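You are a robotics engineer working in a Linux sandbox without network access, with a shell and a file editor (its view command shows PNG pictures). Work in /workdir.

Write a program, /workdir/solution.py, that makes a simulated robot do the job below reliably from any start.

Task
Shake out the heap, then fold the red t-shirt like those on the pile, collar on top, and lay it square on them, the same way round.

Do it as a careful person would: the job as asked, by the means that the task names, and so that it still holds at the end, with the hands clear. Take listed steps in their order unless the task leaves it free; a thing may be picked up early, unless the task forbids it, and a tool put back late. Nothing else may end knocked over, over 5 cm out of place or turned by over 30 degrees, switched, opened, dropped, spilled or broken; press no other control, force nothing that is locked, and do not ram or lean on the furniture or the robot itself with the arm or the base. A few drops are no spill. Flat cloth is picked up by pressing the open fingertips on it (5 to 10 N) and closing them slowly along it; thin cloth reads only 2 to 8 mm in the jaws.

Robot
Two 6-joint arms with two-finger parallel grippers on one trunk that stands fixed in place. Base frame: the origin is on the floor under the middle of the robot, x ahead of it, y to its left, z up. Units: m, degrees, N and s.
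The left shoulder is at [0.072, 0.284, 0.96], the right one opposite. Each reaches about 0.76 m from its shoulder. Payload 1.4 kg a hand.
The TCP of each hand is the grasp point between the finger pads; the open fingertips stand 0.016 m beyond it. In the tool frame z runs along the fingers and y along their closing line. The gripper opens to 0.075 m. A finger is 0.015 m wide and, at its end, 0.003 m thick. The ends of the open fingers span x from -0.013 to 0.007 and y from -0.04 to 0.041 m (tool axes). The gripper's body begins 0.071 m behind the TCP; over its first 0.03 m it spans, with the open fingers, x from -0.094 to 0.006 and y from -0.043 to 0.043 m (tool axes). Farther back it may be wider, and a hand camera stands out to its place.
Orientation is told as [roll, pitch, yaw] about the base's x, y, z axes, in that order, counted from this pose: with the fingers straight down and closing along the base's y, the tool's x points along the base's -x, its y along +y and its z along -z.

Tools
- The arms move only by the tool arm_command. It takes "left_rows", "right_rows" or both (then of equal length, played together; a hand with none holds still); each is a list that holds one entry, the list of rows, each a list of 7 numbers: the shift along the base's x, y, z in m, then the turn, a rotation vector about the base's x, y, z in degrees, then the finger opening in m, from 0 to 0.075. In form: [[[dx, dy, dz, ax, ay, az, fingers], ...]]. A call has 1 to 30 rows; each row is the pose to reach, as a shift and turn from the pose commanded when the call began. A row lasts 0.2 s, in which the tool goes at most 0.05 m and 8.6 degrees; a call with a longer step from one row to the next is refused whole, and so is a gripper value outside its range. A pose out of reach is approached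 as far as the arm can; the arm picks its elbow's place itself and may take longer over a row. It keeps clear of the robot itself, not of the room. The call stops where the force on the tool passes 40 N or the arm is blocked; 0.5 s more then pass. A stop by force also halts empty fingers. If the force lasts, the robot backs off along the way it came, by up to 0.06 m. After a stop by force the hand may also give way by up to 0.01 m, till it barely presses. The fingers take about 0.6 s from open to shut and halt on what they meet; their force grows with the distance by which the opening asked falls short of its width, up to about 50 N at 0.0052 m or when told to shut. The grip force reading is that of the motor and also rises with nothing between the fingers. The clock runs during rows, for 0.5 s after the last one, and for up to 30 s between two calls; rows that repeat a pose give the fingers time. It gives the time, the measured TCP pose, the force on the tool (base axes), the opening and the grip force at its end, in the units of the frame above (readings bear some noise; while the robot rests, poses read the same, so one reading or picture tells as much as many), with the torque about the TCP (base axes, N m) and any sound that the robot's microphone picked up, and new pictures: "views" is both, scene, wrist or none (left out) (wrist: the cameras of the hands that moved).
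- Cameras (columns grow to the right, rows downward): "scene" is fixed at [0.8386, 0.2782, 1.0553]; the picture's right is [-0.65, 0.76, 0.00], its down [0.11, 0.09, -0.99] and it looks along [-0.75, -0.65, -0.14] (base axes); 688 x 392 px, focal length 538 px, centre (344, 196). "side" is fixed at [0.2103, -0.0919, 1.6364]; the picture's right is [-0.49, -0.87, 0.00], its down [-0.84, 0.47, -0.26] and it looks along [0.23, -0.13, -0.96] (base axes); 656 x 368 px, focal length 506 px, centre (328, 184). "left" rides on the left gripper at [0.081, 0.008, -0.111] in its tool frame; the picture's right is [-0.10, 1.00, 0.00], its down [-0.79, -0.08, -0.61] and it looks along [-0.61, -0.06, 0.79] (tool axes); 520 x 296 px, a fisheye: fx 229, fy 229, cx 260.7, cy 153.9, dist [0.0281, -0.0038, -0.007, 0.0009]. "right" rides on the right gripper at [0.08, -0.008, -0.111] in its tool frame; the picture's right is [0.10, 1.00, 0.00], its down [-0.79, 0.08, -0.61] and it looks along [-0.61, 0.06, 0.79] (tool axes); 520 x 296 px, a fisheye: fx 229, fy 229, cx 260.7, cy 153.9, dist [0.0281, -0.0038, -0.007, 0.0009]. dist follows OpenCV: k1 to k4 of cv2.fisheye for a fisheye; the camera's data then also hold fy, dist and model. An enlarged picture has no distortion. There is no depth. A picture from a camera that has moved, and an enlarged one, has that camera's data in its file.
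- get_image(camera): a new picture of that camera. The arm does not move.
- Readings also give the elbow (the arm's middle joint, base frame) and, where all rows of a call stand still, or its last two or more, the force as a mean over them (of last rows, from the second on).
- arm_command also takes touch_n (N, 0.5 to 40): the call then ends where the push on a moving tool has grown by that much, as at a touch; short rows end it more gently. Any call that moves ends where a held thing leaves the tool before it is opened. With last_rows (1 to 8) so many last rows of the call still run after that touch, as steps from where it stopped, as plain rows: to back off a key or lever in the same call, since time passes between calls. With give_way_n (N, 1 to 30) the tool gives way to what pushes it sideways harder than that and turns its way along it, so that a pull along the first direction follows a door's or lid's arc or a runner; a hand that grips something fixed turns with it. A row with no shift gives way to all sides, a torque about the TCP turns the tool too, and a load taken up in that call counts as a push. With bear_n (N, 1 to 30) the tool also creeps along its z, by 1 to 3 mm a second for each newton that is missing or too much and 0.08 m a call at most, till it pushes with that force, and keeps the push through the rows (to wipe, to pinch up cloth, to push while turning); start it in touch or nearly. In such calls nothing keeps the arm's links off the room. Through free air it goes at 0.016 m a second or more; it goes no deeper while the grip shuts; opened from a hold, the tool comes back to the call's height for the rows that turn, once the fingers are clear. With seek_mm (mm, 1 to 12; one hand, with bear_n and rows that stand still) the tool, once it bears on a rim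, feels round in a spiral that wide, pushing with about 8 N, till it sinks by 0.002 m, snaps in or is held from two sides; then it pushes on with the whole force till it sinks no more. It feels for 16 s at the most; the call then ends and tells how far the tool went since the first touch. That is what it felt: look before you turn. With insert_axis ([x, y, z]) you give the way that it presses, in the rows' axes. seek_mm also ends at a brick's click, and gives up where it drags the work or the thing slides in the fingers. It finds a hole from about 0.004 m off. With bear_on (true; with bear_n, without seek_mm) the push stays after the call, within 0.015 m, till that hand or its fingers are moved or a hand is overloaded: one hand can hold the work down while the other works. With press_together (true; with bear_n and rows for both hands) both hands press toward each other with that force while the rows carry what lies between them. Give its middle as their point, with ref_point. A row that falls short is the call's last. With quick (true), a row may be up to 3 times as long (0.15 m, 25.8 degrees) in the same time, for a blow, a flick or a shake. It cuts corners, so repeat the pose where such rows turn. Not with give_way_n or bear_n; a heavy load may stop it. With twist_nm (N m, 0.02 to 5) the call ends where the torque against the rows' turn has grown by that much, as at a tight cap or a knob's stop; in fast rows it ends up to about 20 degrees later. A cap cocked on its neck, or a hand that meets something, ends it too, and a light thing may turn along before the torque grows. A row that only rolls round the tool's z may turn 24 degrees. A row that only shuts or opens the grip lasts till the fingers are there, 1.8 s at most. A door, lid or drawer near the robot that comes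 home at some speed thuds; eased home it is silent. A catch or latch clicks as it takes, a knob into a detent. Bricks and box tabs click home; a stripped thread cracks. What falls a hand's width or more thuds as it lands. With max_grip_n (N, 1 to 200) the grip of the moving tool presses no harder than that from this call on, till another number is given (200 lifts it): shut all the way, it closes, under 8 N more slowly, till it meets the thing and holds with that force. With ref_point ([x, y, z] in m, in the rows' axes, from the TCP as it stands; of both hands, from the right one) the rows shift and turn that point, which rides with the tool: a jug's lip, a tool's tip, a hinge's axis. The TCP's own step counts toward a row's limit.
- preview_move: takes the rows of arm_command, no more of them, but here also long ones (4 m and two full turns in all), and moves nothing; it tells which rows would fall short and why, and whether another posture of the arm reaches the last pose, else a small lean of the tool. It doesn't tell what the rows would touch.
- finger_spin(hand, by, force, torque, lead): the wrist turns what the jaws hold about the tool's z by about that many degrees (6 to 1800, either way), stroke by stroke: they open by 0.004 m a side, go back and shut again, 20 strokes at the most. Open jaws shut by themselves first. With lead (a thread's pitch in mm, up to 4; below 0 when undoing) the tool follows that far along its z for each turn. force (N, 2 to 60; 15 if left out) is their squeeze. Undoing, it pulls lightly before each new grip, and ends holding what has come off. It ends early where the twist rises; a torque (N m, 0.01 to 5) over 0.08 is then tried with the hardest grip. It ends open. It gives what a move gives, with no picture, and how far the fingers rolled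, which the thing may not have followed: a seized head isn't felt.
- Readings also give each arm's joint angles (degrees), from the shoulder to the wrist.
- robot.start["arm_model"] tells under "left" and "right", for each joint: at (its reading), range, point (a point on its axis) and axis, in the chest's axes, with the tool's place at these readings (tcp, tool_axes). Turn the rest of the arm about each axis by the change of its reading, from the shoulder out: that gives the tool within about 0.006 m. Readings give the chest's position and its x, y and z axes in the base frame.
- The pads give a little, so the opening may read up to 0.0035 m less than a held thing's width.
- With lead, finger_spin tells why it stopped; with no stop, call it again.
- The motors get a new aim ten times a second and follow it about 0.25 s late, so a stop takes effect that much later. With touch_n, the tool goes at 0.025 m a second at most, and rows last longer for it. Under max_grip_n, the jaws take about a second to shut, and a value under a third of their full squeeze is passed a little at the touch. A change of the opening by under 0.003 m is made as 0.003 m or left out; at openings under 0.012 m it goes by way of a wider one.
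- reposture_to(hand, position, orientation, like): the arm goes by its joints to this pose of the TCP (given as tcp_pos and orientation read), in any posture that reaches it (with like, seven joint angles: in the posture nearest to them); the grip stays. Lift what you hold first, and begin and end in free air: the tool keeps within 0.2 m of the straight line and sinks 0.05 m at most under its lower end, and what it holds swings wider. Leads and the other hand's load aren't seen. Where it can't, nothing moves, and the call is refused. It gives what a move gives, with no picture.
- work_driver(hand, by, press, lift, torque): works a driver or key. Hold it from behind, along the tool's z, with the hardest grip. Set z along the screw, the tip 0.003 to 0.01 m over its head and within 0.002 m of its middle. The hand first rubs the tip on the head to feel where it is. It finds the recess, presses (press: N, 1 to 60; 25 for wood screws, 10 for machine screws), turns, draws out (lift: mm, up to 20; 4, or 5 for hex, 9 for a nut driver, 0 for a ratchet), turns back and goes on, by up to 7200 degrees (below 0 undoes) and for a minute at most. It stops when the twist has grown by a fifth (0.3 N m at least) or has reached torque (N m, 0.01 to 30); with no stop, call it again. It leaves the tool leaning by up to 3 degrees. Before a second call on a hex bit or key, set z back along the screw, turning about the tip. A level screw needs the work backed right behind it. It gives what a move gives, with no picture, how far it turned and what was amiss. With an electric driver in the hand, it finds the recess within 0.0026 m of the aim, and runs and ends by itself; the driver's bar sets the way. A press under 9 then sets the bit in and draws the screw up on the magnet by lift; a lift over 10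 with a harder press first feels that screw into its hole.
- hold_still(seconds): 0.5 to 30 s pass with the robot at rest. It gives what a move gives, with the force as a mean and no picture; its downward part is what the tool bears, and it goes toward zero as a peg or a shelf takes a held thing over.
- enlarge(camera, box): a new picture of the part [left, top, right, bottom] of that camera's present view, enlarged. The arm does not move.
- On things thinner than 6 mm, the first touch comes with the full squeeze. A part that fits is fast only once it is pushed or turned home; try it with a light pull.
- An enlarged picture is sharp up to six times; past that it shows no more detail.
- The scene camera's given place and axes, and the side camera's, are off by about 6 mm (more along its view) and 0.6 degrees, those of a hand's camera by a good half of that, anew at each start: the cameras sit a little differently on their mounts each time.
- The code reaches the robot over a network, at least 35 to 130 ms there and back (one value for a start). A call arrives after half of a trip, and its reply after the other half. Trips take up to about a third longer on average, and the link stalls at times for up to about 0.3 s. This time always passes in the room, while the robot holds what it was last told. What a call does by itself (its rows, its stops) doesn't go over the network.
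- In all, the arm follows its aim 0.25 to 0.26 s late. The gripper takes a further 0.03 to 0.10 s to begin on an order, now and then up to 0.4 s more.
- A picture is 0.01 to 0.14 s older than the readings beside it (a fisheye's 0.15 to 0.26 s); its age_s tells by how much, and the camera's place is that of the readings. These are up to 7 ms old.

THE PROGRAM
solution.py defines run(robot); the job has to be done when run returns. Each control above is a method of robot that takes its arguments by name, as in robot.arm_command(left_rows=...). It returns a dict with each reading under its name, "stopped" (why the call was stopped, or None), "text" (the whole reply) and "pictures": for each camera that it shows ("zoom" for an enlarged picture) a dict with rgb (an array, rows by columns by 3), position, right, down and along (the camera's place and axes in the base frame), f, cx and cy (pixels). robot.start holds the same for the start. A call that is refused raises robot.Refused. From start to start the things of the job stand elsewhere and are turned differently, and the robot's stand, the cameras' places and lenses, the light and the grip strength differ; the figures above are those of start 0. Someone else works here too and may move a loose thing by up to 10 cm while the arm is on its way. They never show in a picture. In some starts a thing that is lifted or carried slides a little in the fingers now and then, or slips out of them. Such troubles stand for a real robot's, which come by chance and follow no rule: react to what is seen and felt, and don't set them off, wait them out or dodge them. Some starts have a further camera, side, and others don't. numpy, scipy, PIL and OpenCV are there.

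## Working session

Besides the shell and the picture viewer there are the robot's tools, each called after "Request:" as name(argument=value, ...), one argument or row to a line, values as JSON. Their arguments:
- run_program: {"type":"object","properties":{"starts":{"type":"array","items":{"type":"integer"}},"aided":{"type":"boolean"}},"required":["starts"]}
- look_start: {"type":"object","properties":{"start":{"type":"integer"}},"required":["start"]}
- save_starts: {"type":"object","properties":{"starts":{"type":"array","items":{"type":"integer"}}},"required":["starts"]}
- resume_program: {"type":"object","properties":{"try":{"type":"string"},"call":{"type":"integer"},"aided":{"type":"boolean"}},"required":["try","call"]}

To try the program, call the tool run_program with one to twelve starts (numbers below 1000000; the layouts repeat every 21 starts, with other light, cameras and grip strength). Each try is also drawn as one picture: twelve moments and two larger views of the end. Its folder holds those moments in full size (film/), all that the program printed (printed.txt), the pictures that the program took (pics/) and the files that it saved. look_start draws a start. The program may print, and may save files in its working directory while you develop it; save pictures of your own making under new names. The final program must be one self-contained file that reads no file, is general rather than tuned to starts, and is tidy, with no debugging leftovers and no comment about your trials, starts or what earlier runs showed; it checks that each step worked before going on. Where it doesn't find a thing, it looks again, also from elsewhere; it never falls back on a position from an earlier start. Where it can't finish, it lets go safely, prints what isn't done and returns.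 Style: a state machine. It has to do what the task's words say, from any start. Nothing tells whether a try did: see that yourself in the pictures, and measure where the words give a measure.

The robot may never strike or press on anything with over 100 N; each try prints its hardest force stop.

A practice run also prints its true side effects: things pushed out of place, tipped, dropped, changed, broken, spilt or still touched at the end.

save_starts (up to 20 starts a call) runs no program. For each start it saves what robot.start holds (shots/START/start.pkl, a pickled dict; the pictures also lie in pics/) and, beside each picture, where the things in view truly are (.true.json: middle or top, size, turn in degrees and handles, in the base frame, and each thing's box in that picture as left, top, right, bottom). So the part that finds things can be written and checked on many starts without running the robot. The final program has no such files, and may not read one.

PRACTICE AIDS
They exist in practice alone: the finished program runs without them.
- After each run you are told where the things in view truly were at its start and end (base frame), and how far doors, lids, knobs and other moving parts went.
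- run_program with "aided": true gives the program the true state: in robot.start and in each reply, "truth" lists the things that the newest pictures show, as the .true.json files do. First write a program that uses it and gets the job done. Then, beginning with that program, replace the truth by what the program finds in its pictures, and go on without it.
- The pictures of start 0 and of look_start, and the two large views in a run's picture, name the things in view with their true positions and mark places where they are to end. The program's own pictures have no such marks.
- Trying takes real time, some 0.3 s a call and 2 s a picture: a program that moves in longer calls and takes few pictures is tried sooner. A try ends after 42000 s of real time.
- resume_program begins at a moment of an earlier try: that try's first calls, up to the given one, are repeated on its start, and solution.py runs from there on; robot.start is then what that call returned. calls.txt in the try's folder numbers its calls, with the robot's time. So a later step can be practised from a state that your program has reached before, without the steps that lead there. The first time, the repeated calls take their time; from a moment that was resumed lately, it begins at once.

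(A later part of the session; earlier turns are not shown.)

View /workdir/view/a.jpg

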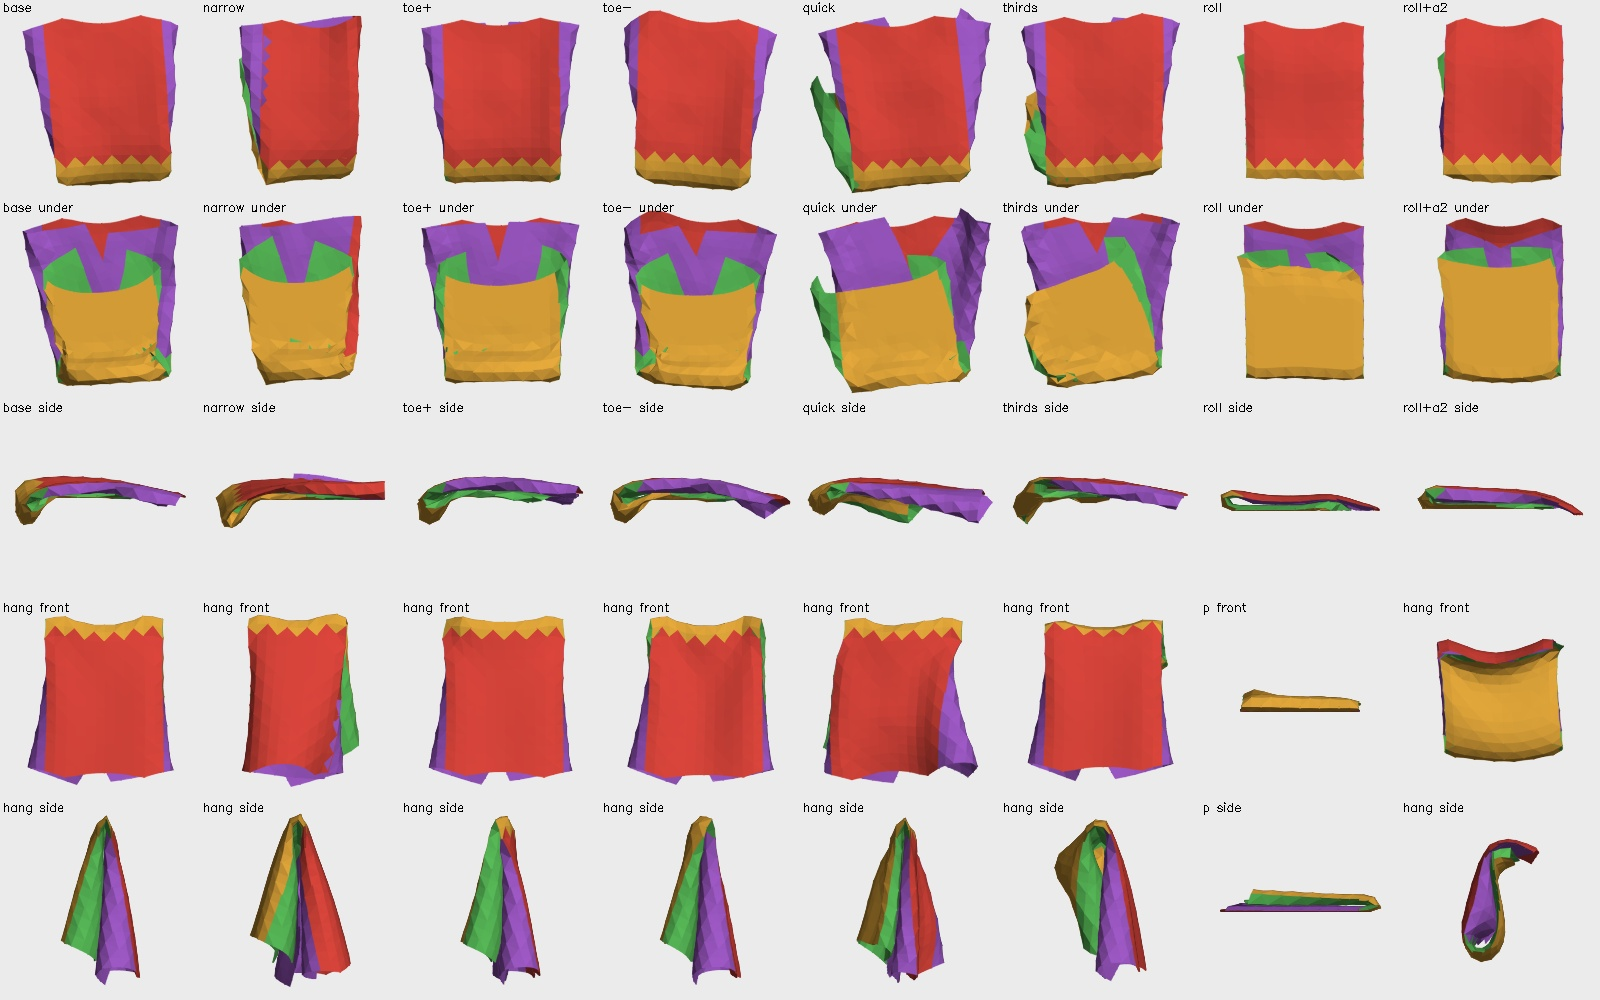

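```bash
cd /workdir; ls; wc -l src/*.py; cat loc/t4.py; cat loc/t3.py
```

```text
build.py
build_dev.py
calib_an.py
coll.py
ed.py
exp
fake.py
hand_masks.pkl
layouts.py
loc
log.txt
mont.py
pics
replay.py
res.py
runs
seq.py
shots
show.py
smoke.py
solution.py
src
st.py
start0
tools_tmp
top.py
tops.py
view
vs2.py
vsearch.py
   194 src/base.py
    41 src/dev.py
    91 src/e_common.py
    71 src/harness.py
   185 src/p1_geom.py
   141 src/p2_arms.py
   270 src/p3_cam.py
   114 src/p4_things.py
   187 src/p5_shirt.py
   324 src/p6_moves.py
   186 src/p7_slide.py
   397 src/p8_job.py
  1804 src/prog.py
    42 src/x33.py
  4047 total
from t3 import *
def way(s,pts,half,speed=.15):
    for x,y,z,t,*yaw in pts:
        a=yaw[0] if yaw else 0; R=rz(a); g={k:(np.array([x,y,z])+R@[0,q*half,0],R@ry(-t)) for k,q in S.items()}
        s.move(max(max(np.linalg.norm(g[k][0]-s.held[k][2]) for k in g)/speed,.1),g)
def fold_take(s):
    X=s.x[:,0].max(); m=s.x[s.x[:,0]>X-.04,1]; y=(m.max()+m.min())/2; half=max(np.ptp(m)/2-.02,.06); take(s,X-.014,y,half); return X,y,half
def behind(s,z=.14,xh=.70,over=0,yaw=0,top=.11):
    X,y,half=fold_take(s); px,py=s.pile
    way(s,[(X+.01,y,.06,60),(xh,y-.02,z,60,yaw),(xh,py-over,z,60,yaw),(xh,py,z,60)],half); s.move(.1); s.snap('behind'); report(s,'behind')
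    way(s,[(xh-.06,py,top,100),(px+.1,py,top,125),(px,py,top,135),(px-.085,py,.075,140),(px-.1,py,.06,145)],half); s.move(.2); s.drop(); s.move(.5)
def page(s,foot):
    X,y,half=fold_take(s); L=np.ptp(s.x[:,0])-.014-foot; x0=s.x[:,0].min()
    pts=[(x0+foot*np.sign(90-a)*abs(1-a/90)**.5*1.+(L+foot*abs(1-a/90)*0)*np.cos(np.radians(a)),y,.015+L*np.sin(np.radians(a)),40+a*.6) for a in(20,45,70,90)]
    way(s,pts,half); s.move(.3); s.snap('up')
    way(s,[(x0-L*.5,y,L*.85,120),(x0-L*.9,y,L*.5,135),(x0-L-foot,y,.03,145)],half); s.move(.2); s.drop(); s.move(.5)
Q='s=parcel(c=.027,end=.41%s); s.pile=(.42,-.13); place(s,.5,.09,180); '
if __name__=='__main__':
    parcel(c=.027,end=.41)
    go([('b.14',Q%''+'behind(s)'),('b.17',Q%''+'behind(s,z=.17,xh=.67)'),('b.1',Q%''+'behind(s,z=.1,xh=.73)'),('b.14 over',Q%''+'behind(s,over=.05)'),('b.14 yaw',Q%''+'behind(s,yaw=30)'),('b.14 yaw-',Q%''+'behind(s,yaw=-30,over=.05)'),
        ('page0',Q%''+'s.pile=(1,1); page(s,0.01)'),('page.05',Q%''+'s.pile=(1,1); page(s,.05)')])
from mv import *
import sys
from multiprocessing import Pool
def flip(s,toe=0,speed=.2,inset=.014,half_in=.02,rot=63,shrink=0,lay=.15,wait=.3):
    X=s.x[:,0].max(); m=s.x[s.x[:,0]>X-.04,1]; y=(m.max()+m.min())/2; half=max(np.ptp(m)/2-half_in,.055); take(s,X-inset,y,half); L=np.ptp(s.x[:,0])-inset+.014; half-=shrink
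    path(s,[(X-.04,.13,40),(X-.1,.23,80),(X-.08,.28,90)],y,half,speed,toe); px,py=s.pile; cx=px+.105
    path(s,[(cx+.0,.042+L+.025,90)],py,half,speed,toe); s.move(wait); s.snap('hang')
    path(s,[(cx-.005,.042+L-.02,90)],py,half,speed/2,toe); s.move(wait)
    path(s,[(cx-.005-(L-.02)*np.sin(np.radians(a))**1.35,.058+(L-.036)*abs(np.cos(np.radians(a)))**1.35,90+a*rot/90) for a in(20,40,60,78,90)],py,half,lay,toe)
    s.move(.3); s.drop(); s.move(.5)
def rollover(s,h=.07,speed=.15,rot=150):
    X=s.x[:,0].max(); m=s.x[s.x[:,0]>X-.04,1]; y=(m.max()+m.min())/2; half=max(np.ptp(m)/2-.02,.06); take(s,X-.014,y,half); L=np.ptp(s.x[:,0])
    path(s,[(X-.03,h*.8,50),(X-.1,h+.01,110),(X-.2,h+.01,130),(X-L*1.6,h,140),(X-2*L+.01,.03,rot)],y,half,speed); s.move(.2); s.drop(); s.move(.5)
def a2(s,back=.07,lay=.15):
    X=s.x[:,0].max(); m=s.x[abs(s.x[:,0]-X+back)<.02,1]; y=(m.max()+m.min())/2; half=np.ptp(m)/2-.012; take(s,X-back,y,half); L=np.ptp(s.x[:,0])-back; px,py=s.pile; nx=px-.108
    path(s,[(X-back-.03,.1,20),(X-back-L*.6,.042+L+.03,40),(nx+.01,.042+L+.03,40)],y,half); path(s,[(nx+.01,.042+L+.02,40)],py,half); s.move(.3); s.snap('hang')
    path(s,[(nx+.01,.042+L-.01,40)],py,half,.1)
    path(s,[(nx+.01+(L-.01)*np.sin(np.radians(a))**1.35,.06+(L-.028)*abs(np.cos(np.radians(a)))**1.35,40-a/3) for a in(20,40,60,78,90)],py,half,lay); s.move(.3); s.drop(); s.move(.5)
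def thirds(fl=.083,**kw):
    s=made_strip(fl,**kw); carry(s,.235,.225+.2,fl-.018,top=.09); x0=s.x[:,0].min()+.014; carry(s,x0,x0+.19,fl-.018,top=.1); return s
def run(spec):
    name,code=spec; g=dict(globals()); exec(code,g); s=g['s']; s.snap(name); report(s,name)
    return np.vstack([cv2.putText(draw(x,s.uv,s.tri,v,200,.3),name if k==0 else l+' '+v,(2,11),0,.4,(0,0,0),1) for k,((l,x),v) in enumerate([(s.frames[-1],'top'),(s.frames[-1],'under'),(s.frames[-1],'side'),(s.frames[-2],'front'),(s.frames[-2],'side')])])
def go(specs):
    with Pool(2) as p: cv2.imwrite('../view/a.jpg',np.hstack(p.map(run,specs,1)))
P='s=parcel(c=.027%s); place(s,.48,.02,180); '
if __name__=='__main__':
    parcel(c=.027)
    go([('base',P%''+'flip(s)'),('narrow',P%',fl=.07'+'flip(s)'),('toe+',P%''+'flip(s,toe=35)'),('toe-',P%''+'flip(s,toe=-35)'),('quick',P%''+'flip(s,speed=.7,lay=.6,wait=.02)'),
    ('thirds','s=thirds(c=.027); place(s,.48,.02,180); flip(s)'),('roll',P%''+'s.snap("p"); rollover(s)'),('roll+a2',P%''+'rollover(s); place(s,.45,.02); a2(s)')])
```

```bash
cd /workdir; cat src/p8_job.py
```

```text
# ----------------------------------------------------------------- the job

MIDDLE, RIGHT, FAR_RIGHT = np.array([(0.48, 0.), (0.5, -0.33), (0.52, -0.72)])
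WORK_AREA = Box(0.55, 0., 0, [0.35, 0.24])
CLEAR_NECKLINE, FAINT_NECKLINE = 6.8, 3.
LEAST_HEM_LIKENESS = 0.6
MOST_VISITS = {'inspect_shirt': 24, 'fold_in_half': 12, 'fetch_pile': 12, 'return_pile': 14}
LAST_RESTART, LAST_SHAKE = 520, 800  # s on the robot's clock


class Job:
    """A state machine: each state looks, checks what was done before, takes one step and returns the next state."""

    def __init__(self, robot):
        self.eyes = Eyes(robot)
        self.arms = Arms(robot, self.eyes.joint_errors)
        self.visits, self.troubles = Counter(), 0
        self.tray = self.tray_home = self.pile = self.pile_home = None
        self.shirt_at, self.shirt, self.parcel = RIGHT, None, None
        self.laid, self.hem_shakes, self.sleeve_shakes, self.turns, self.tucks = None, 0, 0, 0, 0
        self.pile_away, self.stacked, self.given_up = False, False, False
        self.not_done = []

    def run(self):
        state = self.find_table
        while state:
            self.visits[state.__name__] += 1
            if self.visits[state.__name__] > MOST_VISITS.get(state.__name__, 6):
                state = self.give_up(state)
                continue
            try:
                state, self.troubles = state(), 0
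            except Trouble as trouble:
                print(f'{state.__name__}: {trouble}')
                self.troubles += 1
                self.free_hands()
        print('Not done: ' + '; '.join(self.not_done) if self.not_done else 'The shirt lies folded on the pile.')

    def give_up(self, state):
        """Note what is left undone and go on to what can still be put back."""
        if state == self.finish:
            return None
        if state == self.return_tray:
            self.not_done.append('the tray is not back in its place')
            return self.finish
        if state == self.return_pile:
            self.not_done.append('the pile is not back in its place')
        else:
            self.not_done.append(f'the shirt is not folded on the pile ({state.__name__} failed)')
        self.given_up = True
        if self.pile_away and state != self.return_pile:
            return self.return_pile
        return self.return_tray if self.tray_home else self.finish

    def free_hands(self):
        """Put down whatever the hands still hold, and raise them."""
        arms = self.arms
        for _ in range(3):
            try:
                path = arms.path()
                carrying = [h for h in HANDS if arms.holds(h) and arms.aim[h][0][2] > TABLE_Z + 0.2]
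                if len(carrying) == 1:
                    idle = other(carrying[0])
                    path.fingers(0.04, [idle]).to({idle: ASIDE[idle]}, by_joints=True)
                for x, z, lean in ((0.55, 1.15, 75), (0.56, 0.9, 45), (self.hem_x + 0.1, 0.78, 10)) if carrying else ():
                    y, half_span = 0.05 * self.pile_away, 0.125 * (len(carrying) - 1)
                    path.to({h: leaning(h, [x, y + SIDE[h] * half_span, z], 0, lean) for h in carrying})
                low = [h for h in HANDS if path.at[h][0][2] < TABLE_Z + 0.2]
                draw_back(let_go(path), low).by(0.04 * UP, low).run(max_grip_n=200)
                return arms.get_in_step()
            except Trouble as trouble:
                print(f'freeing the hands: {trouble}')

    # ---- looking

    @property
    def hem_x(self):
        """How far from the robot to lay the hem."""
        return np.clip(self.eyes.corner[0] + 0.015, 0.295, 0.39)

    def look(self, point):
        goals = {'right': viewpoint(point)}
        if np.linalg.norm(self.arms.aim['left'][0] - ASIDE['left'][0]) > 0.05:
            goals['left'] = ASIDE['left']
        path = self.arms.path(*goals).to(goals, by_joints=True, opening=0.).wait(2)
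        return self.eyes.survey(path.run(views='wrist'), 'right')

    def find(self, name, finder, point):
        """Look for a thing where it should be, then all along the table; returns it and the view."""
        for place in (point, point + [0, 0.12], point - [0, 0.12], MIDDLE, RIGHT, FAR_RIGHT):
            view = self.look(place)
            thing = finder(self.eyes, view)
            if thing:
                return thing, view
        raise Trouble(f'the {name} is not to be seen')

    def find_shirt(self):
        cloth = self.find('shirt', find_cloth, self.shirt_at)[0]
        if cloth.top.in_sight(cloth.outline).mean() < 0.95 and np.linalg.norm(cloth.middle - self.shirt_at) > 0.04:
            cloth = self.find('shirt', find_cloth, cloth.middle)[0]
        self.shirt_at = cloth.middle
        return cloth

    # ---- making room

    def find_table(self):
        arms, eyes = self.arms, self.eyes
        if not eyes.calibrate(arms.reply):
            swing = 12 * self.visits['find_table']
            goals = {'left': forward('left', [swing - 30, 2, 44, 81, 60, 112]), 'right': viewpoint(MIDDLE - [0, swing / 500])}
            if not eyes.calibrate(arms.path().to(goals, by_joints=True, opening=0.).wait(2).run(views='wrist')):
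                raise Trouble("the table's corner is not to be seen")
        near, left = eyes.corner
        goals = {'left': leaning('left', [near + 0.07, left - 0.08, 0.83], 0, -16), 'right': viewpoint(MIDDLE)}
        eyes.calibrate(arms.path().to(goals, by_joints=True, opening=0.).wait(2).run(views='wrist'))
        return self.park_tray

    def park_tray(self):
        """Slide the tray out of the only place that both hands reach."""
        self.tray = self.find('tray', find_tray, self.tray.origin if self.tray else MIDDLE)[0].lengthwise(45)
        if WORK_AREA.gap(self.tray.place, self.tray.half) > 0:
            return self.inspect_shirt
        self.tray_home = self.tray_home or self.tray
        self.tray = slide_tray(self.arms, self.tray, Frame(min(self.eyes.corner[0] + 0.54, 0.79), -0.39, 0))
        return self.park_tray

    # ---- spreading the shirt out

    def inspect_shirt(self):
        """Judge how the shirt lies, and take the step that brings it nearer to lying flat on its face.

        Hanging by its hem lets the shoulders fall out, and hanging by its sleeves lets the hem fall out.
        """
        cloth = self.find_shirt()
        corners, likeness = cloth.hem()
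        if likeness > LEAST_HEM_LIKENESS and self.laid in ('away', 'upright'):
            left, right = corners
            self.shirt, half = cloth.body(Frame(*(left + right) / 2, heading(left - right) - 90), HALF_WIDTH)
            length, aside = self.shirt.local(cloth.neck(self.shirt).origin)
            wide = half > HALF_WIDTH - 0.009 and not any(cloth.flaw_of_side(self.shirt, side) for side in (1, -1))
            straight = length > LENGTH - 0.04 and abs(aside) < 0.03 and abs(self.shirt.angle) < 9 and abs(self.shirt.origin[1]) < 0.04
            if wide and straight and self.shirt.origin[0] > self.hem_x + 0.05:
                return self.draw_nearer(cloth, corners)
            if wide and straight and self.face_up(cloth):
                return self.turn_over(cloth)
            if self.hem_shakes < 1 + wide and not (wide and straight and length > LENGTH - 0.023):
                return self.shake_by_hem(cloth, corners)
            sleeves = min(cloth.extent(self.shirt, side, ARMPIT - 0.03, LENGTH) for side in (1, -1))
            if wide and straight and (sleeves > HALF_WIDTH + 0.018 or self.sleeve_shakes >= 2):
                return self.fold_left
        if self.arms.reply['t'] > LAST_SHAKE:
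            return self.give_up(self.inspect_shirt)
        if self.laid and self.sleeve_shakes < 4:
            askew = self.laid == 'askew' or self.laid == 'away' and likeness < LEAST_HEM_LIKENESS
            self.sleeve_shakes += 1
            return self.shake_by_ends(cloth, cloth.sleeve_tips_askew(self.sleeve_shakes - 1) if askew else cloth.sleeve_tips())
        self.sleeve_shakes = 0
        return self.shake_by_ends(cloth)

    def face_up(self, cloth):
        """Whether the front of the collar shows; with each turn of the shirt it has to show more clearly."""
        return neckline(self.eyes, cloth.view, cloth.neck(self.shirt), CLOTH_Z)[0] > CLEAR_NECKLINE + 0.7 * min(self.turns, 3)

    def grips(self, cloth, tips, inset, yaws, free):
        """Poses just inside these tips, the farther in the more often it has gone wrong, and clear of the trunk."""
        def pose(hand, tip, yaw):
            x, y = tip + (inset + 0.005 * min(self.troubles, 4)) * cloth.inward(tip)
            x = max(x, self.eyes.corner[0] + 0.012, BASE[hand][0] + 0.275 * abs(y - BASE[hand][1]))
            return fingertips_at(hand, (x, y, PINCH_Z), yaw, free)

        return {h: pose(h, tip, yaw) for h, tip, yaw in zip(HANDS, tips, yaws)}

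    def take(self, cloth, poses, opening):
        path = self.arms.path().fingers(opening)
        path.to({h: (p + [0, SIDE[h] * 0.04, 0.12], R) for h, (p, R) in poses.items()}, by_joints=True)
        pinch(path, cloth, poses, opening, lift=0.03)
        self.shirt_at, self.laid = MIDDLE, None
        return Spread(self.arms)

    def take_hem(self, cloth, corners):
        return self.take(cloth, self.grips(cloth, corners, 0.014, (0, 0), 25), 0.04)

    def shake_by_ends(self, cloth, *wished):
        """Take the shirt by the wished pair of tips, or else by tips that lie far apart, and shake it out."""
        inset, opening = (0.014, 0.035) if self.laid else (0.008, 0.03)
        pairs = cloth.far_ends()
        for tips in (*wished, *pairs[:max(3, len(pairs) // 10)]):
            try:
                poses = self.grips(cloth, tips, inset, [heading(tip - BASE[h][:2]) for h, tip in zip(HANDS, tips)], 30)
            except Trouble:
                continue
            if min(arms_gap(poses), arms_gap(raised(poses, 0.05))) < self.arms.least_gap:
                continue
            held = self.take(cloth, poses, opening)
            held.lift()
            held.stretch(0.28)
            held.shake()
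            held.stretch(0.28)
            held.lay_away(self.hem_x)
            self.hem_shakes, self.laid = 0, 'askew' if held.half_span > 0.255 else 'away'
            return self.inspect_shirt
        return self.move_to_middle(cloth)

    def move_to_middle(self, cloth, lifted=False):
        """With one hand, lay the shirt where both reach it; from the pile it is lifted clear first."""
        hand = 'left' if self.shirt_at[1] > 0 else 'right'
        tip = cloth.tip(heading(np.array([self.hem_x, 0]) - self.shirt_at))
        point = tip + (0.033 if lifted else 0.012) * cloth.inward(tip)
        point = at_height(point, PINCH_Z + PILE_HEIGHT * (lifted and outside(self.pile.corners(), point[None])[0] < 0.01))
        path = self.arms.path().to({other(hand): ASIDE[other(hand)]}, by_joints=True)
        pinch(path, cloth, {hand: fingertips_at(hand, point, heading(point - BASE[hand]), 60)}, lift=0.03)
        goal = np.array([self.hem_x + 0.12, -SIDE[hand] * (0.12 if lifted else 0.06)])
        for place in (self.shirt_at, goal) if lifted else ():
            path.to({hand: leaning(hand, at_height(place, 1.2), heading(place - BASE[hand][:2]), 45)})
        path.to({hand: leaning(hand, at_height(goal, 0.83 if lifted else 0.79), SIDE[hand] * -40)}, step=0.035)
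        draw_back(let_go(path, [hand]), [hand]).run()
        self.shirt_at, self.laid = MIDDLE, None
        return self.inspect_shirt

    def shake_by_hem(self, cloth, corners):
        held = self.take_hem(cloth, corners)
        self.hem_shakes += 1
        held.lift()
        held.stretch(HALF_WIDTH - 0.01)
        if self.hem_shakes > 1:
            held.shake()
        held.fling(self.hem_x)
        self.laid = 'upright'
        return self.inspect_shirt

    def draw_nearer(self, cloth, corners):
        self.take_hem(cloth, corners).draw_to(self.hem_x)
        self.laid = 'upright'
        return self.inspect_shirt

    def turn_over(self, cloth):
        Side(self.arms, cloth, self.shirt, 'left').turn_over(self.hem_x)
        self.laid, self.hem_shakes, self.sleeve_shakes, self.turns = 'turned', 0, 0, self.turns + 1
        return self.inspect_shirt

    # ---- folding

    def start_over(self, flaw, laid=None):
        print(f'starting over: {flaw}')
        self.laid, self.hem_shakes, self.tucks, self.stacked = laid, 0, 0, False
        return self.return_pile if self.pile_away else self.inspect_shirt

    def fold_left(self):
        return self.fold('left', self.fold_right)

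    def fold_right(self):
        return self.fold('right', self.fold_in_half)

    def fold(self, hand, then):
        cloth, side = self.find_shirt(), SIDE[hand]
        shirt = self.shirt = cloth.follow(self.shirt, side)
        flaw = cloth.flaw_of_side(shirt, side)
        if flaw:
            return self.start_over(flaw, 'upright')
        Side(self.arms, cloth, shirt, hand).fold()
        return then

    def fold_in_half(self):
        cloth = self.find_shirt()
        strip = cloth.headed_for_neck(Frame(*cloth.body(self.shirt, FOLD_LINE)[0].origin, self.shirt.angle))
        for hand in HANDS:
            bulge = cloth.bulge(strip, SIDE[hand])
            if bulge is not None and self.tucks < 3:
                self.tucks += 1
                tuck_in(self.arms, cloth, strip, hand, bulge)
                return self.fold_in_half
        flaw = cloth.flaw_of_fold(strip, 1) or cloth.flaw_of_fold(strip, -1)
        if flaw:
            return self.start_over(flaw, 'upright')
        fold_hem_to_collar(self.arms, cloth, strip, self.eyes.corner[0])
        self.shirt_at = np.array([0.55, strip.origin[1]])
        return self.turn_round

    def find_parcel(self, angle, z=TABLE_Z):
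        """The folded shirt, headed for its collar, which lies roughly this way (None if it has come undone), and its cloth."""
        cloth = Cloth(self.eyes, self.find_shirt().view, z + 0.7 * SHIRT_HEIGHT)
        parcel = find_parcel(cloth.top)
        parcel = parcel and parcel.turned_to(angle)
        folded = parcel and (abs(2 * parcel.half - PARCEL_SIZE) < 0.04).all()
        return parcel if folded else None, cloth

    def turn_round(self):
        """Turn the folded shirt so that, flipped onto the pile, it has its collar where the pile's are."""
        parcel, cloth = self.find_parcel(0)
        if not parcel:
            return self.start_over('the folded shirt is not square')
        swing_round(self.arms, cloth, parcel, max(0.275, self.eyes.corner[0] - 0.03))
        self.shirt_at = MIDDLE
        return self.check_turn

    def check_turn(self):
        self.parcel = self.find_parcel(180)[0]
        if not self.parcel or abs(wrap(self.parcel.angle - 180)) > 25:
            return self.start_over('the folded shirt did not turn as a whole')
        return self.fetch_pile

    # ---- stacking

    def slide_pile(self, goal, tolerance, holds_for, move, obstacles):
        """Slide the pile one arc further; returns False once it is at the goal, or can't come nearer."""
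        def room(places):
            gaps = [box.gap(places, self.pile.half) for box in obstacles if box]
            return np.min(gaps + [places[..., 0] - self.eyes.corner[0] - 0.02], axis=0)

        def allowed(places):
            return room(places) > min(room(self.pile.place) - 0.005, 0.03)

        plan = plan_slide(self.pile, goal, np.array(tolerance), holds_for, allowed)
        if plan:
            self.pile_away = True
            move(self.arms, plan[0], self.pile.place, plan[1])
            self.pile = Box(*plan[1], self.pile.half)
        return bool(plan)

    def fetch_pile(self):
        pile, view = self.find('pile', find_pile, self.pile.origin if self.pile else FAR_RIGHT)
        if not self.pile_away:
            pile = pile.lengthwise(0)
            ends = [neckline(self.eyes, view, pile.moved([sign * pile.half[0], 0], 90 - 90 * sign), PILE_TOP)[0] for sign in (1, -1)]
            self.pile = self.pile_home = pile.turned_to(pile.angle + (180 if ends[1] > max(2 * ends[0], CLEAR_NECKLINE + 1) else 0))
        self.pile = Box(*pile.lengthwise(self.pile.angle).place, self.pile_home.half)
        beside = self.parcel.corners()[:, 1].min() - self.pile.half[1] - 0.04
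        goal = np.array([max(0.435, self.eyes.corner[0] + 0.08), min(beside, -0.215), 0])
        if self.slide_pile(goal, (0.025, 0.02, 8), tow_holds, tow, [self.tray, self.parcel]):
            return self.fetch_pile
        if np.linalg.norm(self.pile.origin - goal[:2]) > 0.06:
            raise Trouble('the pile cannot be brought within reach of both hands')
        return self.stack

    def stack(self):
        parcel, cloth = self.find_parcel(self.parcel.angle)
        if not parcel:
            return self.start_over('the folded shirt has come undone')
        lay_on_pile(self.arms, cloth, parcel, self.pile)
        self.shirt_at = self.pile.origin
        return self.check_stack

    def check_stack(self):
        parcel, cloth = self.find_parcel(self.pile.angle, PILE_TOP)
        clearness, aside = neckline(self.eyes, cloth.view, self.pile.moved([self.pile.half[0] + 0.005, 0]), cloth.top.z, 0.06)
        square = parcel and abs(self.pile.local(parcel.corners()) - self.pile.local(self.pile.corners())).max() < 0.035
        if not square or clearness < FAINT_NECKLINE or abs(aside) > 0.033:
            if self.arms.reply['t'] < LAST_RESTART:
                return self.take_off
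            self.not_done.append('the shirt is not folded neatly with its collar in the middle')
        self.stacked = True
        return self.return_pile

    def take_off(self):
        """Take a badly laid shirt off the pile again."""
        cloth = self.find_shirt()
        if outside(self.pile.corners(), cloth.outline).min() > 0.01 and outside(self.pile.corners(), cloth.middle[None]) > 0:
            return self.start_over('the shirt did not lie square on the pile')
        self.move_to_middle(Cloth(self.eyes, cloth.view, PILE_TOP), lifted=True)
        return self.take_off

    # ---- tidying up

    def return_pile(self):
        pile = self.find('pile', find_stack if self.stacked else find_pile, self.pile.origin)[0]
        self.pile = Box(*pile.turned_to(self.pile.angle).place, self.pile_home.half)
        if self.slide_pile(self.pile_home.place, (0.014, 0.014, 7), push_holds, push, [self.tray]):
            return self.return_pile
        if np.linalg.norm(self.pile.origin - self.pile_home.origin) > 0.045:
            raise Trouble('the pile cannot be pushed to its place')
        self.pile_away = False
        return self.return_tray if self.stacked or self.given_up else self.inspect_shirt

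    def return_tray(self):
        home = self.tray_home
        if home:
            self.tray = self.find('tray', find_tray, self.tray.origin)[0].lengthwise(45)
        if not home or np.linalg.norm(self.tray.origin - home.origin) < 0.03 and abs(self.tray.angle - home.angle) < 14:
            return self.finish
        self.tray = slide_tray(self.arms, self.tray, home)
        return self.return_tray

    def finish(self):
        """With both hands well clear, see that the shirt has stayed on the pile."""
        if not self.stacked:
            self.arms.path().to(ASIDE, by_joints=True, opening=0.04).run()
            return None
        stack = self.find('pile', find_stack, self.pile.origin)[0].turned_to(self.pile.angle)
        if (stack.half - self.pile.half).max() > 0.022:
            self.not_done.append('the shirt does not lie square on the pile')
        return None


def run(robot):
    Job(robot).run()
```

```bash
cd /workdir; cat src/p6_moves.py
```

```text
# ---------------------------------------------------------- handling cloth

ASIDE = {h: forward(h, [-10, 0, 55, 82, 90, 0]) for h in HANDS}
PINCH_Z = TABLE_Z + 0.002


def other(hand):
    return HANDS[1 - HANDS.index(hand)]


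def viewpoint(point):
    """The right hand's pose for looking down on this point, past the fingers."""
    outward = np.asarray(point) - BASE['right'][:2]
    past = np.interp(np.linalg.norm(outward), [0.235, 0.32, 0.55], [0, 20, 20])
    return forward('right', [min(heading(outward) + past, 62), 7, 37, 75, 105, -108])


def fingertips_at(hand, point, yaw=0., free=20., lean=0., room=4.):
    """A pose with the fingertips at the point, closing across `yaw` give or take `free`, and fairly upright."""
    options = [(abs(t - lean) + 30 * (d / max(free, 1)) ** 2, yaw + d, t)
               for d in np.arange(-free, free + 1, 5.) for t in range(-30, 47, 2)]
    for _, y, t in sorted(options):
        R = tool(y, t)
        p = np.asarray(point, float) - FINGERTIP * R[:, 2]
        if trunk_gap(p, R) > 0 and slack(hand, p, R) > room and slack(hand, p + 0.05 * UP, R) > 1:
            return p, R
    raise Trouble(f'the {hand} hand cannot reach {np.round(point, 2)}')


def nearest_to(hand, point, yaw, free, lean=0.):
    """The same, but a point that is too far away is drawn in towards the shoulder."""
    inward = unit(at_height(BASE[hand] - point, 0))
    for distance in np.arange(0.004, 0.15, 0.008):
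        try:
            fingertips_at(hand, point + (distance - 0.008) * inward, yaw, free, lean, room=2)
            return fingertips_at(hand, point + max(distance - 0.004, 0) * inward, yaw, free, lean, room=5)
        except Trouble:
            continue
    raise Trouble(f'the {hand} hand cannot reach {np.round(point, 2)}')


def crosswise(hand, point, axis, tilt=0.):
    """A pose with the fingertips at the point that closes along `axis`.

    The fingers point towards the other hand, to keep the wrists apart, and forward by about `tilt`.
    """
    options = [(abs(t - tilt) + 0.7 * abs(inward - 35), t, inward) for t in range(-30, 91, 3) for inward in range(0, 66, 5)]
    for _, t, inward in sorted(options):
        R = rz(axis) @ ry(-t) @ tool(-90 * SIDE[hand], inward)
        p = np.asarray(point, float) - FINGERTIP * R[:, 2]
        if slack(hand, p, R) > 4:
            return p, R
    raise Trouble(f'the {hand} hand cannot reach {np.round(point, 2)}')


def raised(poses, height):
    return {h: (p + height * UP, R) for h, (p, R) in poses.items()}


def shifted(poses, offsets):
    return {h: (p + at_height(offsets[h], 0), R) for h, (p, R) in poses.items()}


def press_and_close(path, poses, opening, lift):
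    """Press the open fingertips on the cloth, close them along it and raise it a little.

    The arm is soft, the more so the farther it reaches: how far it stays above its command tells how hard it presses.
    """
    arms, hands = path.arms, list(poses)

    def by_reach(hand, values):
        return np.interp(np.linalg.norm((poses[hand][0] - BASE[hand])[:2]), [0.3, 0.5, 0.62], values)

    path.fingers(opening, hands).to(raised(poses, 0.05), by_joints=True).to(raised(poses, 0.012), step=0.02)
    path.to({h: (p - by_reach(h, [0.006, 0.011, 0.016]) * UP, R) for h, (p, R) in poses.items()}, rows=3).by(-0.0005 * UP, hands)
    try:
        path.run()
        missing = {h: by_reach(h, [0.008, 0.017, 0.026]) + arms.deeper[h] - arms.lag(h)[2] for h in hands}
        path.each_by({h: -np.clip(missing[h], -0.006, 0.014) * UP for h in hands})
        path.by(0.002 * UP, hands, opening=0.014, rows=3).by(0.001 * UP, hands, opening=0.).by(0.003 * UP, hands, rows=3)
        path.to(raised(poses, lift), step=0.02).run()
    except Trouble as trouble:
        for h in hands:
            arms.deeper[h] -= 0.003 * (h in str(trouble) and 'force' in str(trouble))
        raise


def pinch(path, cloth, poses, opening=0.035, lift=0.015, thickness=0.):
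    """Hover, look and pinch; a hand that catches too little tries again wider and, if it caught nothing, farther in.

    Returns how far off its pose each hand saw the cloth.
    """
    arms, tips = path.arms, {h: p + FINGERTIP * R[:, 2] for h, (p, R) in poses.items()}
    reply = path.fingers(opening, list(poses)).to(raised(poses, 0.05), by_joints=True).wait(2).run(views='wrist')
    offsets = {h: np.maximum(cloth.offset(reply, h, tips[h]), [-trunk_gap(*poses[h]), -np.inf]) for h in poses}
    shifts = dict(offsets)
    for wider, least in ((0., thickness), (0.01, thickness), (0.02, 0.)):
        press_and_close(path, shifted(poses, shifts), opening + wider, lift)
        poses = {h: pose for h, pose in poses.items() if not arms.holds(h, least)}
        if not poses:
            return offsets
        for h in poses:
            shifts[h] = shifts[h] + 0.006 * (not arms.holds(h)) * cloth.inward(tips[h])
            arms.deeper[h] = min(arms.deeper[h] + 0.0015, 0.004)
        let_go(path, list(poses), opening)
    raise Trouble(f"the {' and the '.join(poses)} hand caught no cloth")


def let_go(path, hands=HANDS, opening=0.03):
    return path.by(0.001 * UP, hands, opening=opening).by(0.002 * UP, hands, rows=2)


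def draw_back(path, hands=HANDS):
    return path.each_by({h: 0.02 * UP - 0.05 * path.at[h][1][:, 2] for h in hands}, step=0.03)


class Spread:
    """The shirt, held by two pinches. Each hand keeps its turn against the line between them, so that nothing twists."""

    def __init__(self, arms):
        left, right = (arms.aim[h][0] for h in HANDS)
        self.arms, self.half_span, self.taken_at = arms, max(np.linalg.norm(left - right) / 2, 0.125), (left + right) / 2
        self.rolls = {h: wrap(heading(arms.aim[h][1][:, 1]) - heading(left - right)) for h in HANDS}

    def at(self, x, z, lean, y=0.):
        return {h: leaning(h, [x, y + SIDE[h] * self.half_span, z], 0, lean, np.clip(self.rolls[h], -100, 100)) for h in HANDS}

    def lift(self):
        self.arms.path().to(self.at(0.43, 1.04, 45, self.taken_at[1] / 2)).to(self.at(0.45, 1.27, 75)).run()

    def stretch(self, most):
        """Part the hands until the cloth holds them back."""
        while self.half_span < most:
            self.half_span = min(self.half_span + 0.02, most)
            self.arms.path().to(self.at(0.45, 1.27, 75)).run()
            held_back = (self.arms.lag('right') - self.arms.lag('left'))[1] / 2
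            if held_back > 0.009:
                self.half_span -= held_back
                break

    def shake(self):
        path = self.arms.path()
        for x, z in 3 * [(0.53, 1.21), (0.42, 1.3)]:
            path.to(self.at(x, z, 75), step=0.1495, turn=25).wait(1)
        path.to(self.at(0.45, 1.27, 75)).run(quick=True)

    def put_down(self, path):
        draw_back(let_go(path)).run()

    def lay_away(self, hem_x):
        """Let the lower edge down on the table and lay the rest out beyond it."""
        y, far_x = max(self.half_span - 0.235, 0), max(hem_x + 0.3, 0.66)
        near_x = max(far_x - 0.39, 0.3)
        path = self.arms.path().to(self.at(near_x, 1.17, 60, y)).wait(2).to(self.at(near_x, 1.09, 50, y))
        self.put_down(path.to(self.at(far_x, TABLE_Z + 0.04, 40, y), step=0.04))

    def fling(self, hem_x):
        """Swing the hanging shirt out over the table, draw it down flat towards the robot and let go."""
        path = self.arms.path()
        path.to(self.at(0.33, 1.22, 70)).run()
        for x, z, lean in ((0.42, 1.22, 70), (0.55, 1.21, 78), (0.66, 1.17, 82), (0.67, 1.15, 82), (0.67, 1.04, 74),
                           (0.63, 0.91, 54), (0.57, 0.83, 36)):
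            path.to(self.at(x, z, lean), step=0.149, turn=25)
        path.run(quick=True)
        self.draw_to(hem_x)

    def draw_to(self, hem_x):
        self.put_down(self.arms.path().to(self.at(hem_x + 0.015, TABLE_Z + 0.028, 4), step=0.035))


class Side:
    """A side of the spread shirt: the hand next to it takes the sleeve, and the other hand helps at the corner of the hem."""

    def __init__(self, arms, cloth, shirt, hand):
        helper, sign = other(hand), SIDE[hand]
        self.path, self.cloth, self.shirt, self.hand, self.helper, self.sign = arms.path(), cloth, shirt, hand, helper, sign
        self.holds = {hand: cloth.sleeve_hold(shirt, sign), helper: cloth.hem_corner(shirt, sign) + [0.022, -0.012]}
        excess = cloth.extent(shirt, -sign, ARMPIT, LENGTH) - FOLD_LINE - 0.002
        evening_out = np.clip(excess, -0.01, 0.01) if excess < 0.04 else 0.
        taken_up = np.interp(self.holds[hand][1], [0.175, 0.195], [0.037, 0.031])
        self.pivots = {hand: FOLD_LINE - evening_out + taken_up / 2, helper: FOLD_LINE + 0.013}
        self.offsets = {h: np.zeros(2) for h in HANDS}
        corner = at_height(shirt.world(self.holds[helper] * [1, sign]), PINCH_Z)
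        self.upright = fingertips_at(helper, corner, shirt.angle, 20, room=8)[1]
        self.waiting = {hand: leaning(hand, [0.5, sign * 0.36, 0.92], 0, 15)}

    def pose(self, hand, point, angle):
        """The fingertips at the point, once the side has turned by this angle; the helper leans over with the cloth."""
        if hand == self.hand:
            return nearest_to(hand, point, self.shirt.angle - self.sign * min(angle / 6, 15), 15)
        axis = self.sign * at_height(towards(self.shirt.angle), 0)
        R = from_rotvec(np.interp(angle, [0, 60, 180], [0, 42, 50]) * axis) @ self.upright
        return point - FINGERTIP * R[:, 2], R

    def at(self, hands, angle, above=0., beyond=0.):
        """Poses on the arc over the fold line."""
        def pose(hand):
            (u, v), c, s = self.holds[hand], np.cos(np.radians(angle)), np.sin(np.radians(angle))
            radius = max(v - self.pivots[hand], (v - 0.05) / 2)
            point = self.shirt.world([u, self.sign * (v - radius * (1 - c) - beyond)]) + self.offsets[hand]
            return self.pose(hand, at_height(point, PINCH_Z + above + 0.7 * radius * s), angle)

        return {h: pose(h) for h in hands}

    def take(self):
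        """The helper goes first: leaning over, it makes room for the other hand."""
        self.path.fingers(0.035).to({**self.waiting, **self.at([self.helper], 0, 0.12)}, by_joints=True)
        self.offsets.update(pinch(self.path, self.cloth, self.at([self.helper], 0), lift=0.012))
        self.path.to(self.at([self.helper], 60, 0.01))
        self.offsets.update(pinch(self.path, self.cloth, self.at([self.hand], 0), lift=0.012))
        return self.path.to(self.at(HANDS, 55, 0.01), step=0.035).to(self.at(HANDS, 90, 0.01), step=0.035)

    def fold(self):
        path = self.take().to(self.at(HANDS, 130, 0.01), step=0.035).to(self.at(HANDS, 165, 0.01), step=0.035)
        let_go(path.to(self.at(HANDS, 180, 0.014, -0.003)), opening=0.025).to(self.at(HANDS, 180, 0.024, 0.013))
        path.to({**self.at([self.hand], 180, 0.084, 0.013), **self.at([self.helper], 180, 0.06, 0.08)}, step=0.03)
        path.to({**self.waiting, **self.at([self.helper], 180, 0.12, 0.15)}, by_joints=True).run()

    def turn_over(self, hem_x):
        """Lift the shirt by this side, carry it outward and lay it down on its other face, like a page."""
        def at(corner, sleeve):
            corner = np.array([hem_x + 0.03, self.sign * corner[0], TABLE_Z + corner[1]])
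            sleeve = np.array([min(0.595, corner[0] + apart - 0.04), self.sign * sleeve[0], TABLE_Z + sleeve[1]])
            return {self.helper: self.pose(self.helper, corner, 180), self.hand: leaning(self.hand, sleeve, self.sign * -15, 20)}

        apart = self.holds[self.hand][0] - self.holds[self.helper][0]
        path = self.take().to(at((0.11, 0.2), (0.17, 0.27))).to(at((0.19, 0.33), (0.29, 0.42))).wait(2)
        for corner, sleeve in (((0.12, 0.3), (0.23, 0.36)), ((0., 0.19), (0.1, 0.22)), ((-0.14, 0.025), (-0.04, 0.043))):
            path.to(at(corner, sleeve), step=0.04)
        draw_back(let_go(path)).to(at((-0.22, 0.14), (0.1, 0.2))).run()


def tuck_in(arms, cloth, strip, hand, bulge):
    """Lay what still sticks out beside a folded side inward."""
    def at(v, above=0.):
        return {hand: nearest_to(hand, at_height(strip.world([bulge[0], SIDE[hand] * v]), PINCH_Z + above), strip.angle, 15)}

    path = arms.path(hand)
    offsets = pinch(path, cloth, at(bulge[1] - 0.014), lift=0.012)
    path.to(shifted(at(FOLD_LINE - 0.005, 0.035), offsets)).to(shifted(at(0.058, 0.025), offsets))
    draw_back(let_go(path, [hand]), [hand]).run()


def across(frame, u, z, half, tilt=0., toe=0.):
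    """Poses for both hands on the two sides of a strip, closing along it or, by the angle `toe`, towards its corners."""
    return {h: crosswise(h, at_height(frame.world([u, SIDE[h] * half]), z), frame.angle + SIDE[h] * toe, tilt) for h in HANDS}


def fold_hem_to_collar(arms, cloth, strip, table_edge):
    """Draw the strip nearer by its hem, then turn the hem over to the collar, onto the middle of the shoulders."""
    start = max(0.013, table_edge + 0.025 - strip.origin[0])
    end, (middle, half) = 0.375 - start, cloth.span(strip, start - 0.005, start + 0.03)
    strip = strip.moved([0, middle], heading(np.array([0.34, cloth.span(strip, 0.3, 0.38)[0] - middle])))
    path = arms.path().fingers(0.045).to(across(strip, start, PINCH_Z + 0.08, half + 0.04), by_joints=True)
    offsets = pinch(path, cloth, across(strip, start, PINCH_Z, half), 0.045, thickness=0.0015)
    strip = strip.moved([min(0.225 - strip.origin[0], 0), 0])

    def at(u, z, tilt=0.):
        return shifted(across(strip, u, z, half, tilt), offsets)

    path.to(at(start, 0.765), step=0.03)
    for share, z, tilt in ((0.08, 0.83, 0), (0.25, 0.89, -10), (0.5, 0.915, -20), (0.78, 0.87, -30), (0.93, 0.81, -30), (1, 0.78, -30)):
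        path.to(at(start + share * (end - start), z, tilt), step=0.04)
    let_go(path).to(at(end + 0.025, 0.795, -30)).by(0.06 * UP)
    path.each_by({h: np.array([-0.08, SIDE[h] * 0.08, 0.03]) for h in HANDS}).run()


def swing_round(arms, cloth, parcel, near_x):
    """Pinch the right end of the fold and lead it round, so that the folded shirt trails half round with its fold taut."""
    def at(point, turn, z):
        azimuth = heading(point - BASE['right'][:2])
        for lean in range(0, 50, 2):
            R = tool(azimuth, lean, parcel.angle - 60 + turn - azimuth)
            p = at_height(point, z) - FINGERTIP * R[:, 2]
            if slack('right', p, R) > 4:
                break
        return {'right': (p, R)}

    hold, radius = parcel.world([0.017, 0.02] - parcel.half), 0.17
    path = arms.path('right')
    pinch(path, cloth, at(hold, 0, PINCH_Z + 0.006), opening=0.05, lift=0.012)
    pivot = np.array([near_x, -0.13]) - radius * towards(220)
    for turn in np.linspace(0, 177, 13):
        path.to(at(pivot + radius * towards(220 + turn), 0.96 * turn - parcel.angle, TABLE_Z + 0.02), step=0.025)
    draw_back(let_go(path.wait(1), ['right']), ['right']).run()


def fold_grip(hand, fold, half):
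    """A pose that closes on a corner of the fold, the more aslant the farther away it lies.

    Its outer finger comes down on the table before the inner one presses the cloth flat, so that it takes all layers.
    """
    point = at_height(fold.world([-0.014, SIDE[hand] * half]), PINCH_Z + 0.006)
    for toe, inward in ((30, 35), (35, 37), (42, 39), (50, 40), (60, 41)):
        R = rz(fold.angle + SIDE[hand] * toe) @ ry(8) @ tool(-90 * SIDE[hand], inward)
        p = point - FINGERTIP * R[:, 2]
        if slack(hand, p - 0.02 * UP, R) > 2:
            break
    return p, R


def lay_on_pile(arms, cloth, parcel, pile):
    """Lift the folded shirt by its fold and lay it on the pile, the collar first and facing up."""
    (fold, half), length = cloth.fold_edge(parcel), 2 * parcel.half[0] + 0.009
    grips = {h: fold_grip(h, fold, half) for h in HANDS}
    path = arms.path().fingers(0.055).to({h: (p + [-0.01, SIDE[h] * 0.036, 0.08], R) for h, (p, R) in grips.items()}, by_joints=True)
    offsets = pinch(path, cloth, grips, 0.055, lift=0.02, thickness=0.0055)

    def at(frame, u, z, tilt, toe=0., outward=0.006):
        return shifted(across(frame, u, z, half + outward, tilt, toe), offsets)

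    for u, height, toe in ((-0.04, 0.13, 20), (-0.1, 0.23, 5), (-0.08, 0.28, 0)):
        path.to(at(fold, u, TABLE_Z + height, 10, toe), step=0.04)
    collar = pile.moved([length / 2 + 0.005, -0.002])
    path.to(at(collar, 0.03, PILE_TOP + length + 0.025, 25), step=0.04).wait(1)
    path.to(at(collar, 0.025, PILE_TOP + length - 0.01, 25), step=0.02).wait(2)
    for angle in (20, 40, 60, 78, 90):
        c, s = abs(np.cos(np.radians(angle))), np.sin(np.radians(angle))
        u, z = 0.025 - (length + 0.008) * s ** 1.35, PILE_TOP + 0.013 + (length - 0.023) * c ** 1.35
        path.to(at(collar, u, z, 25 + angle / 3), step=0.03)
    let_go(path.wait(2), opening=0.03).to(at(collar, -length - 0.01, PILE_TOP + 0.036, 55, outward=0.022), step=0.02)
    path.to(at(collar, -length - 0.01, PILE_TOP + 0.11, 40, outward=0.03)).by([0, 0.12, 0.04], ['left']).run()
```

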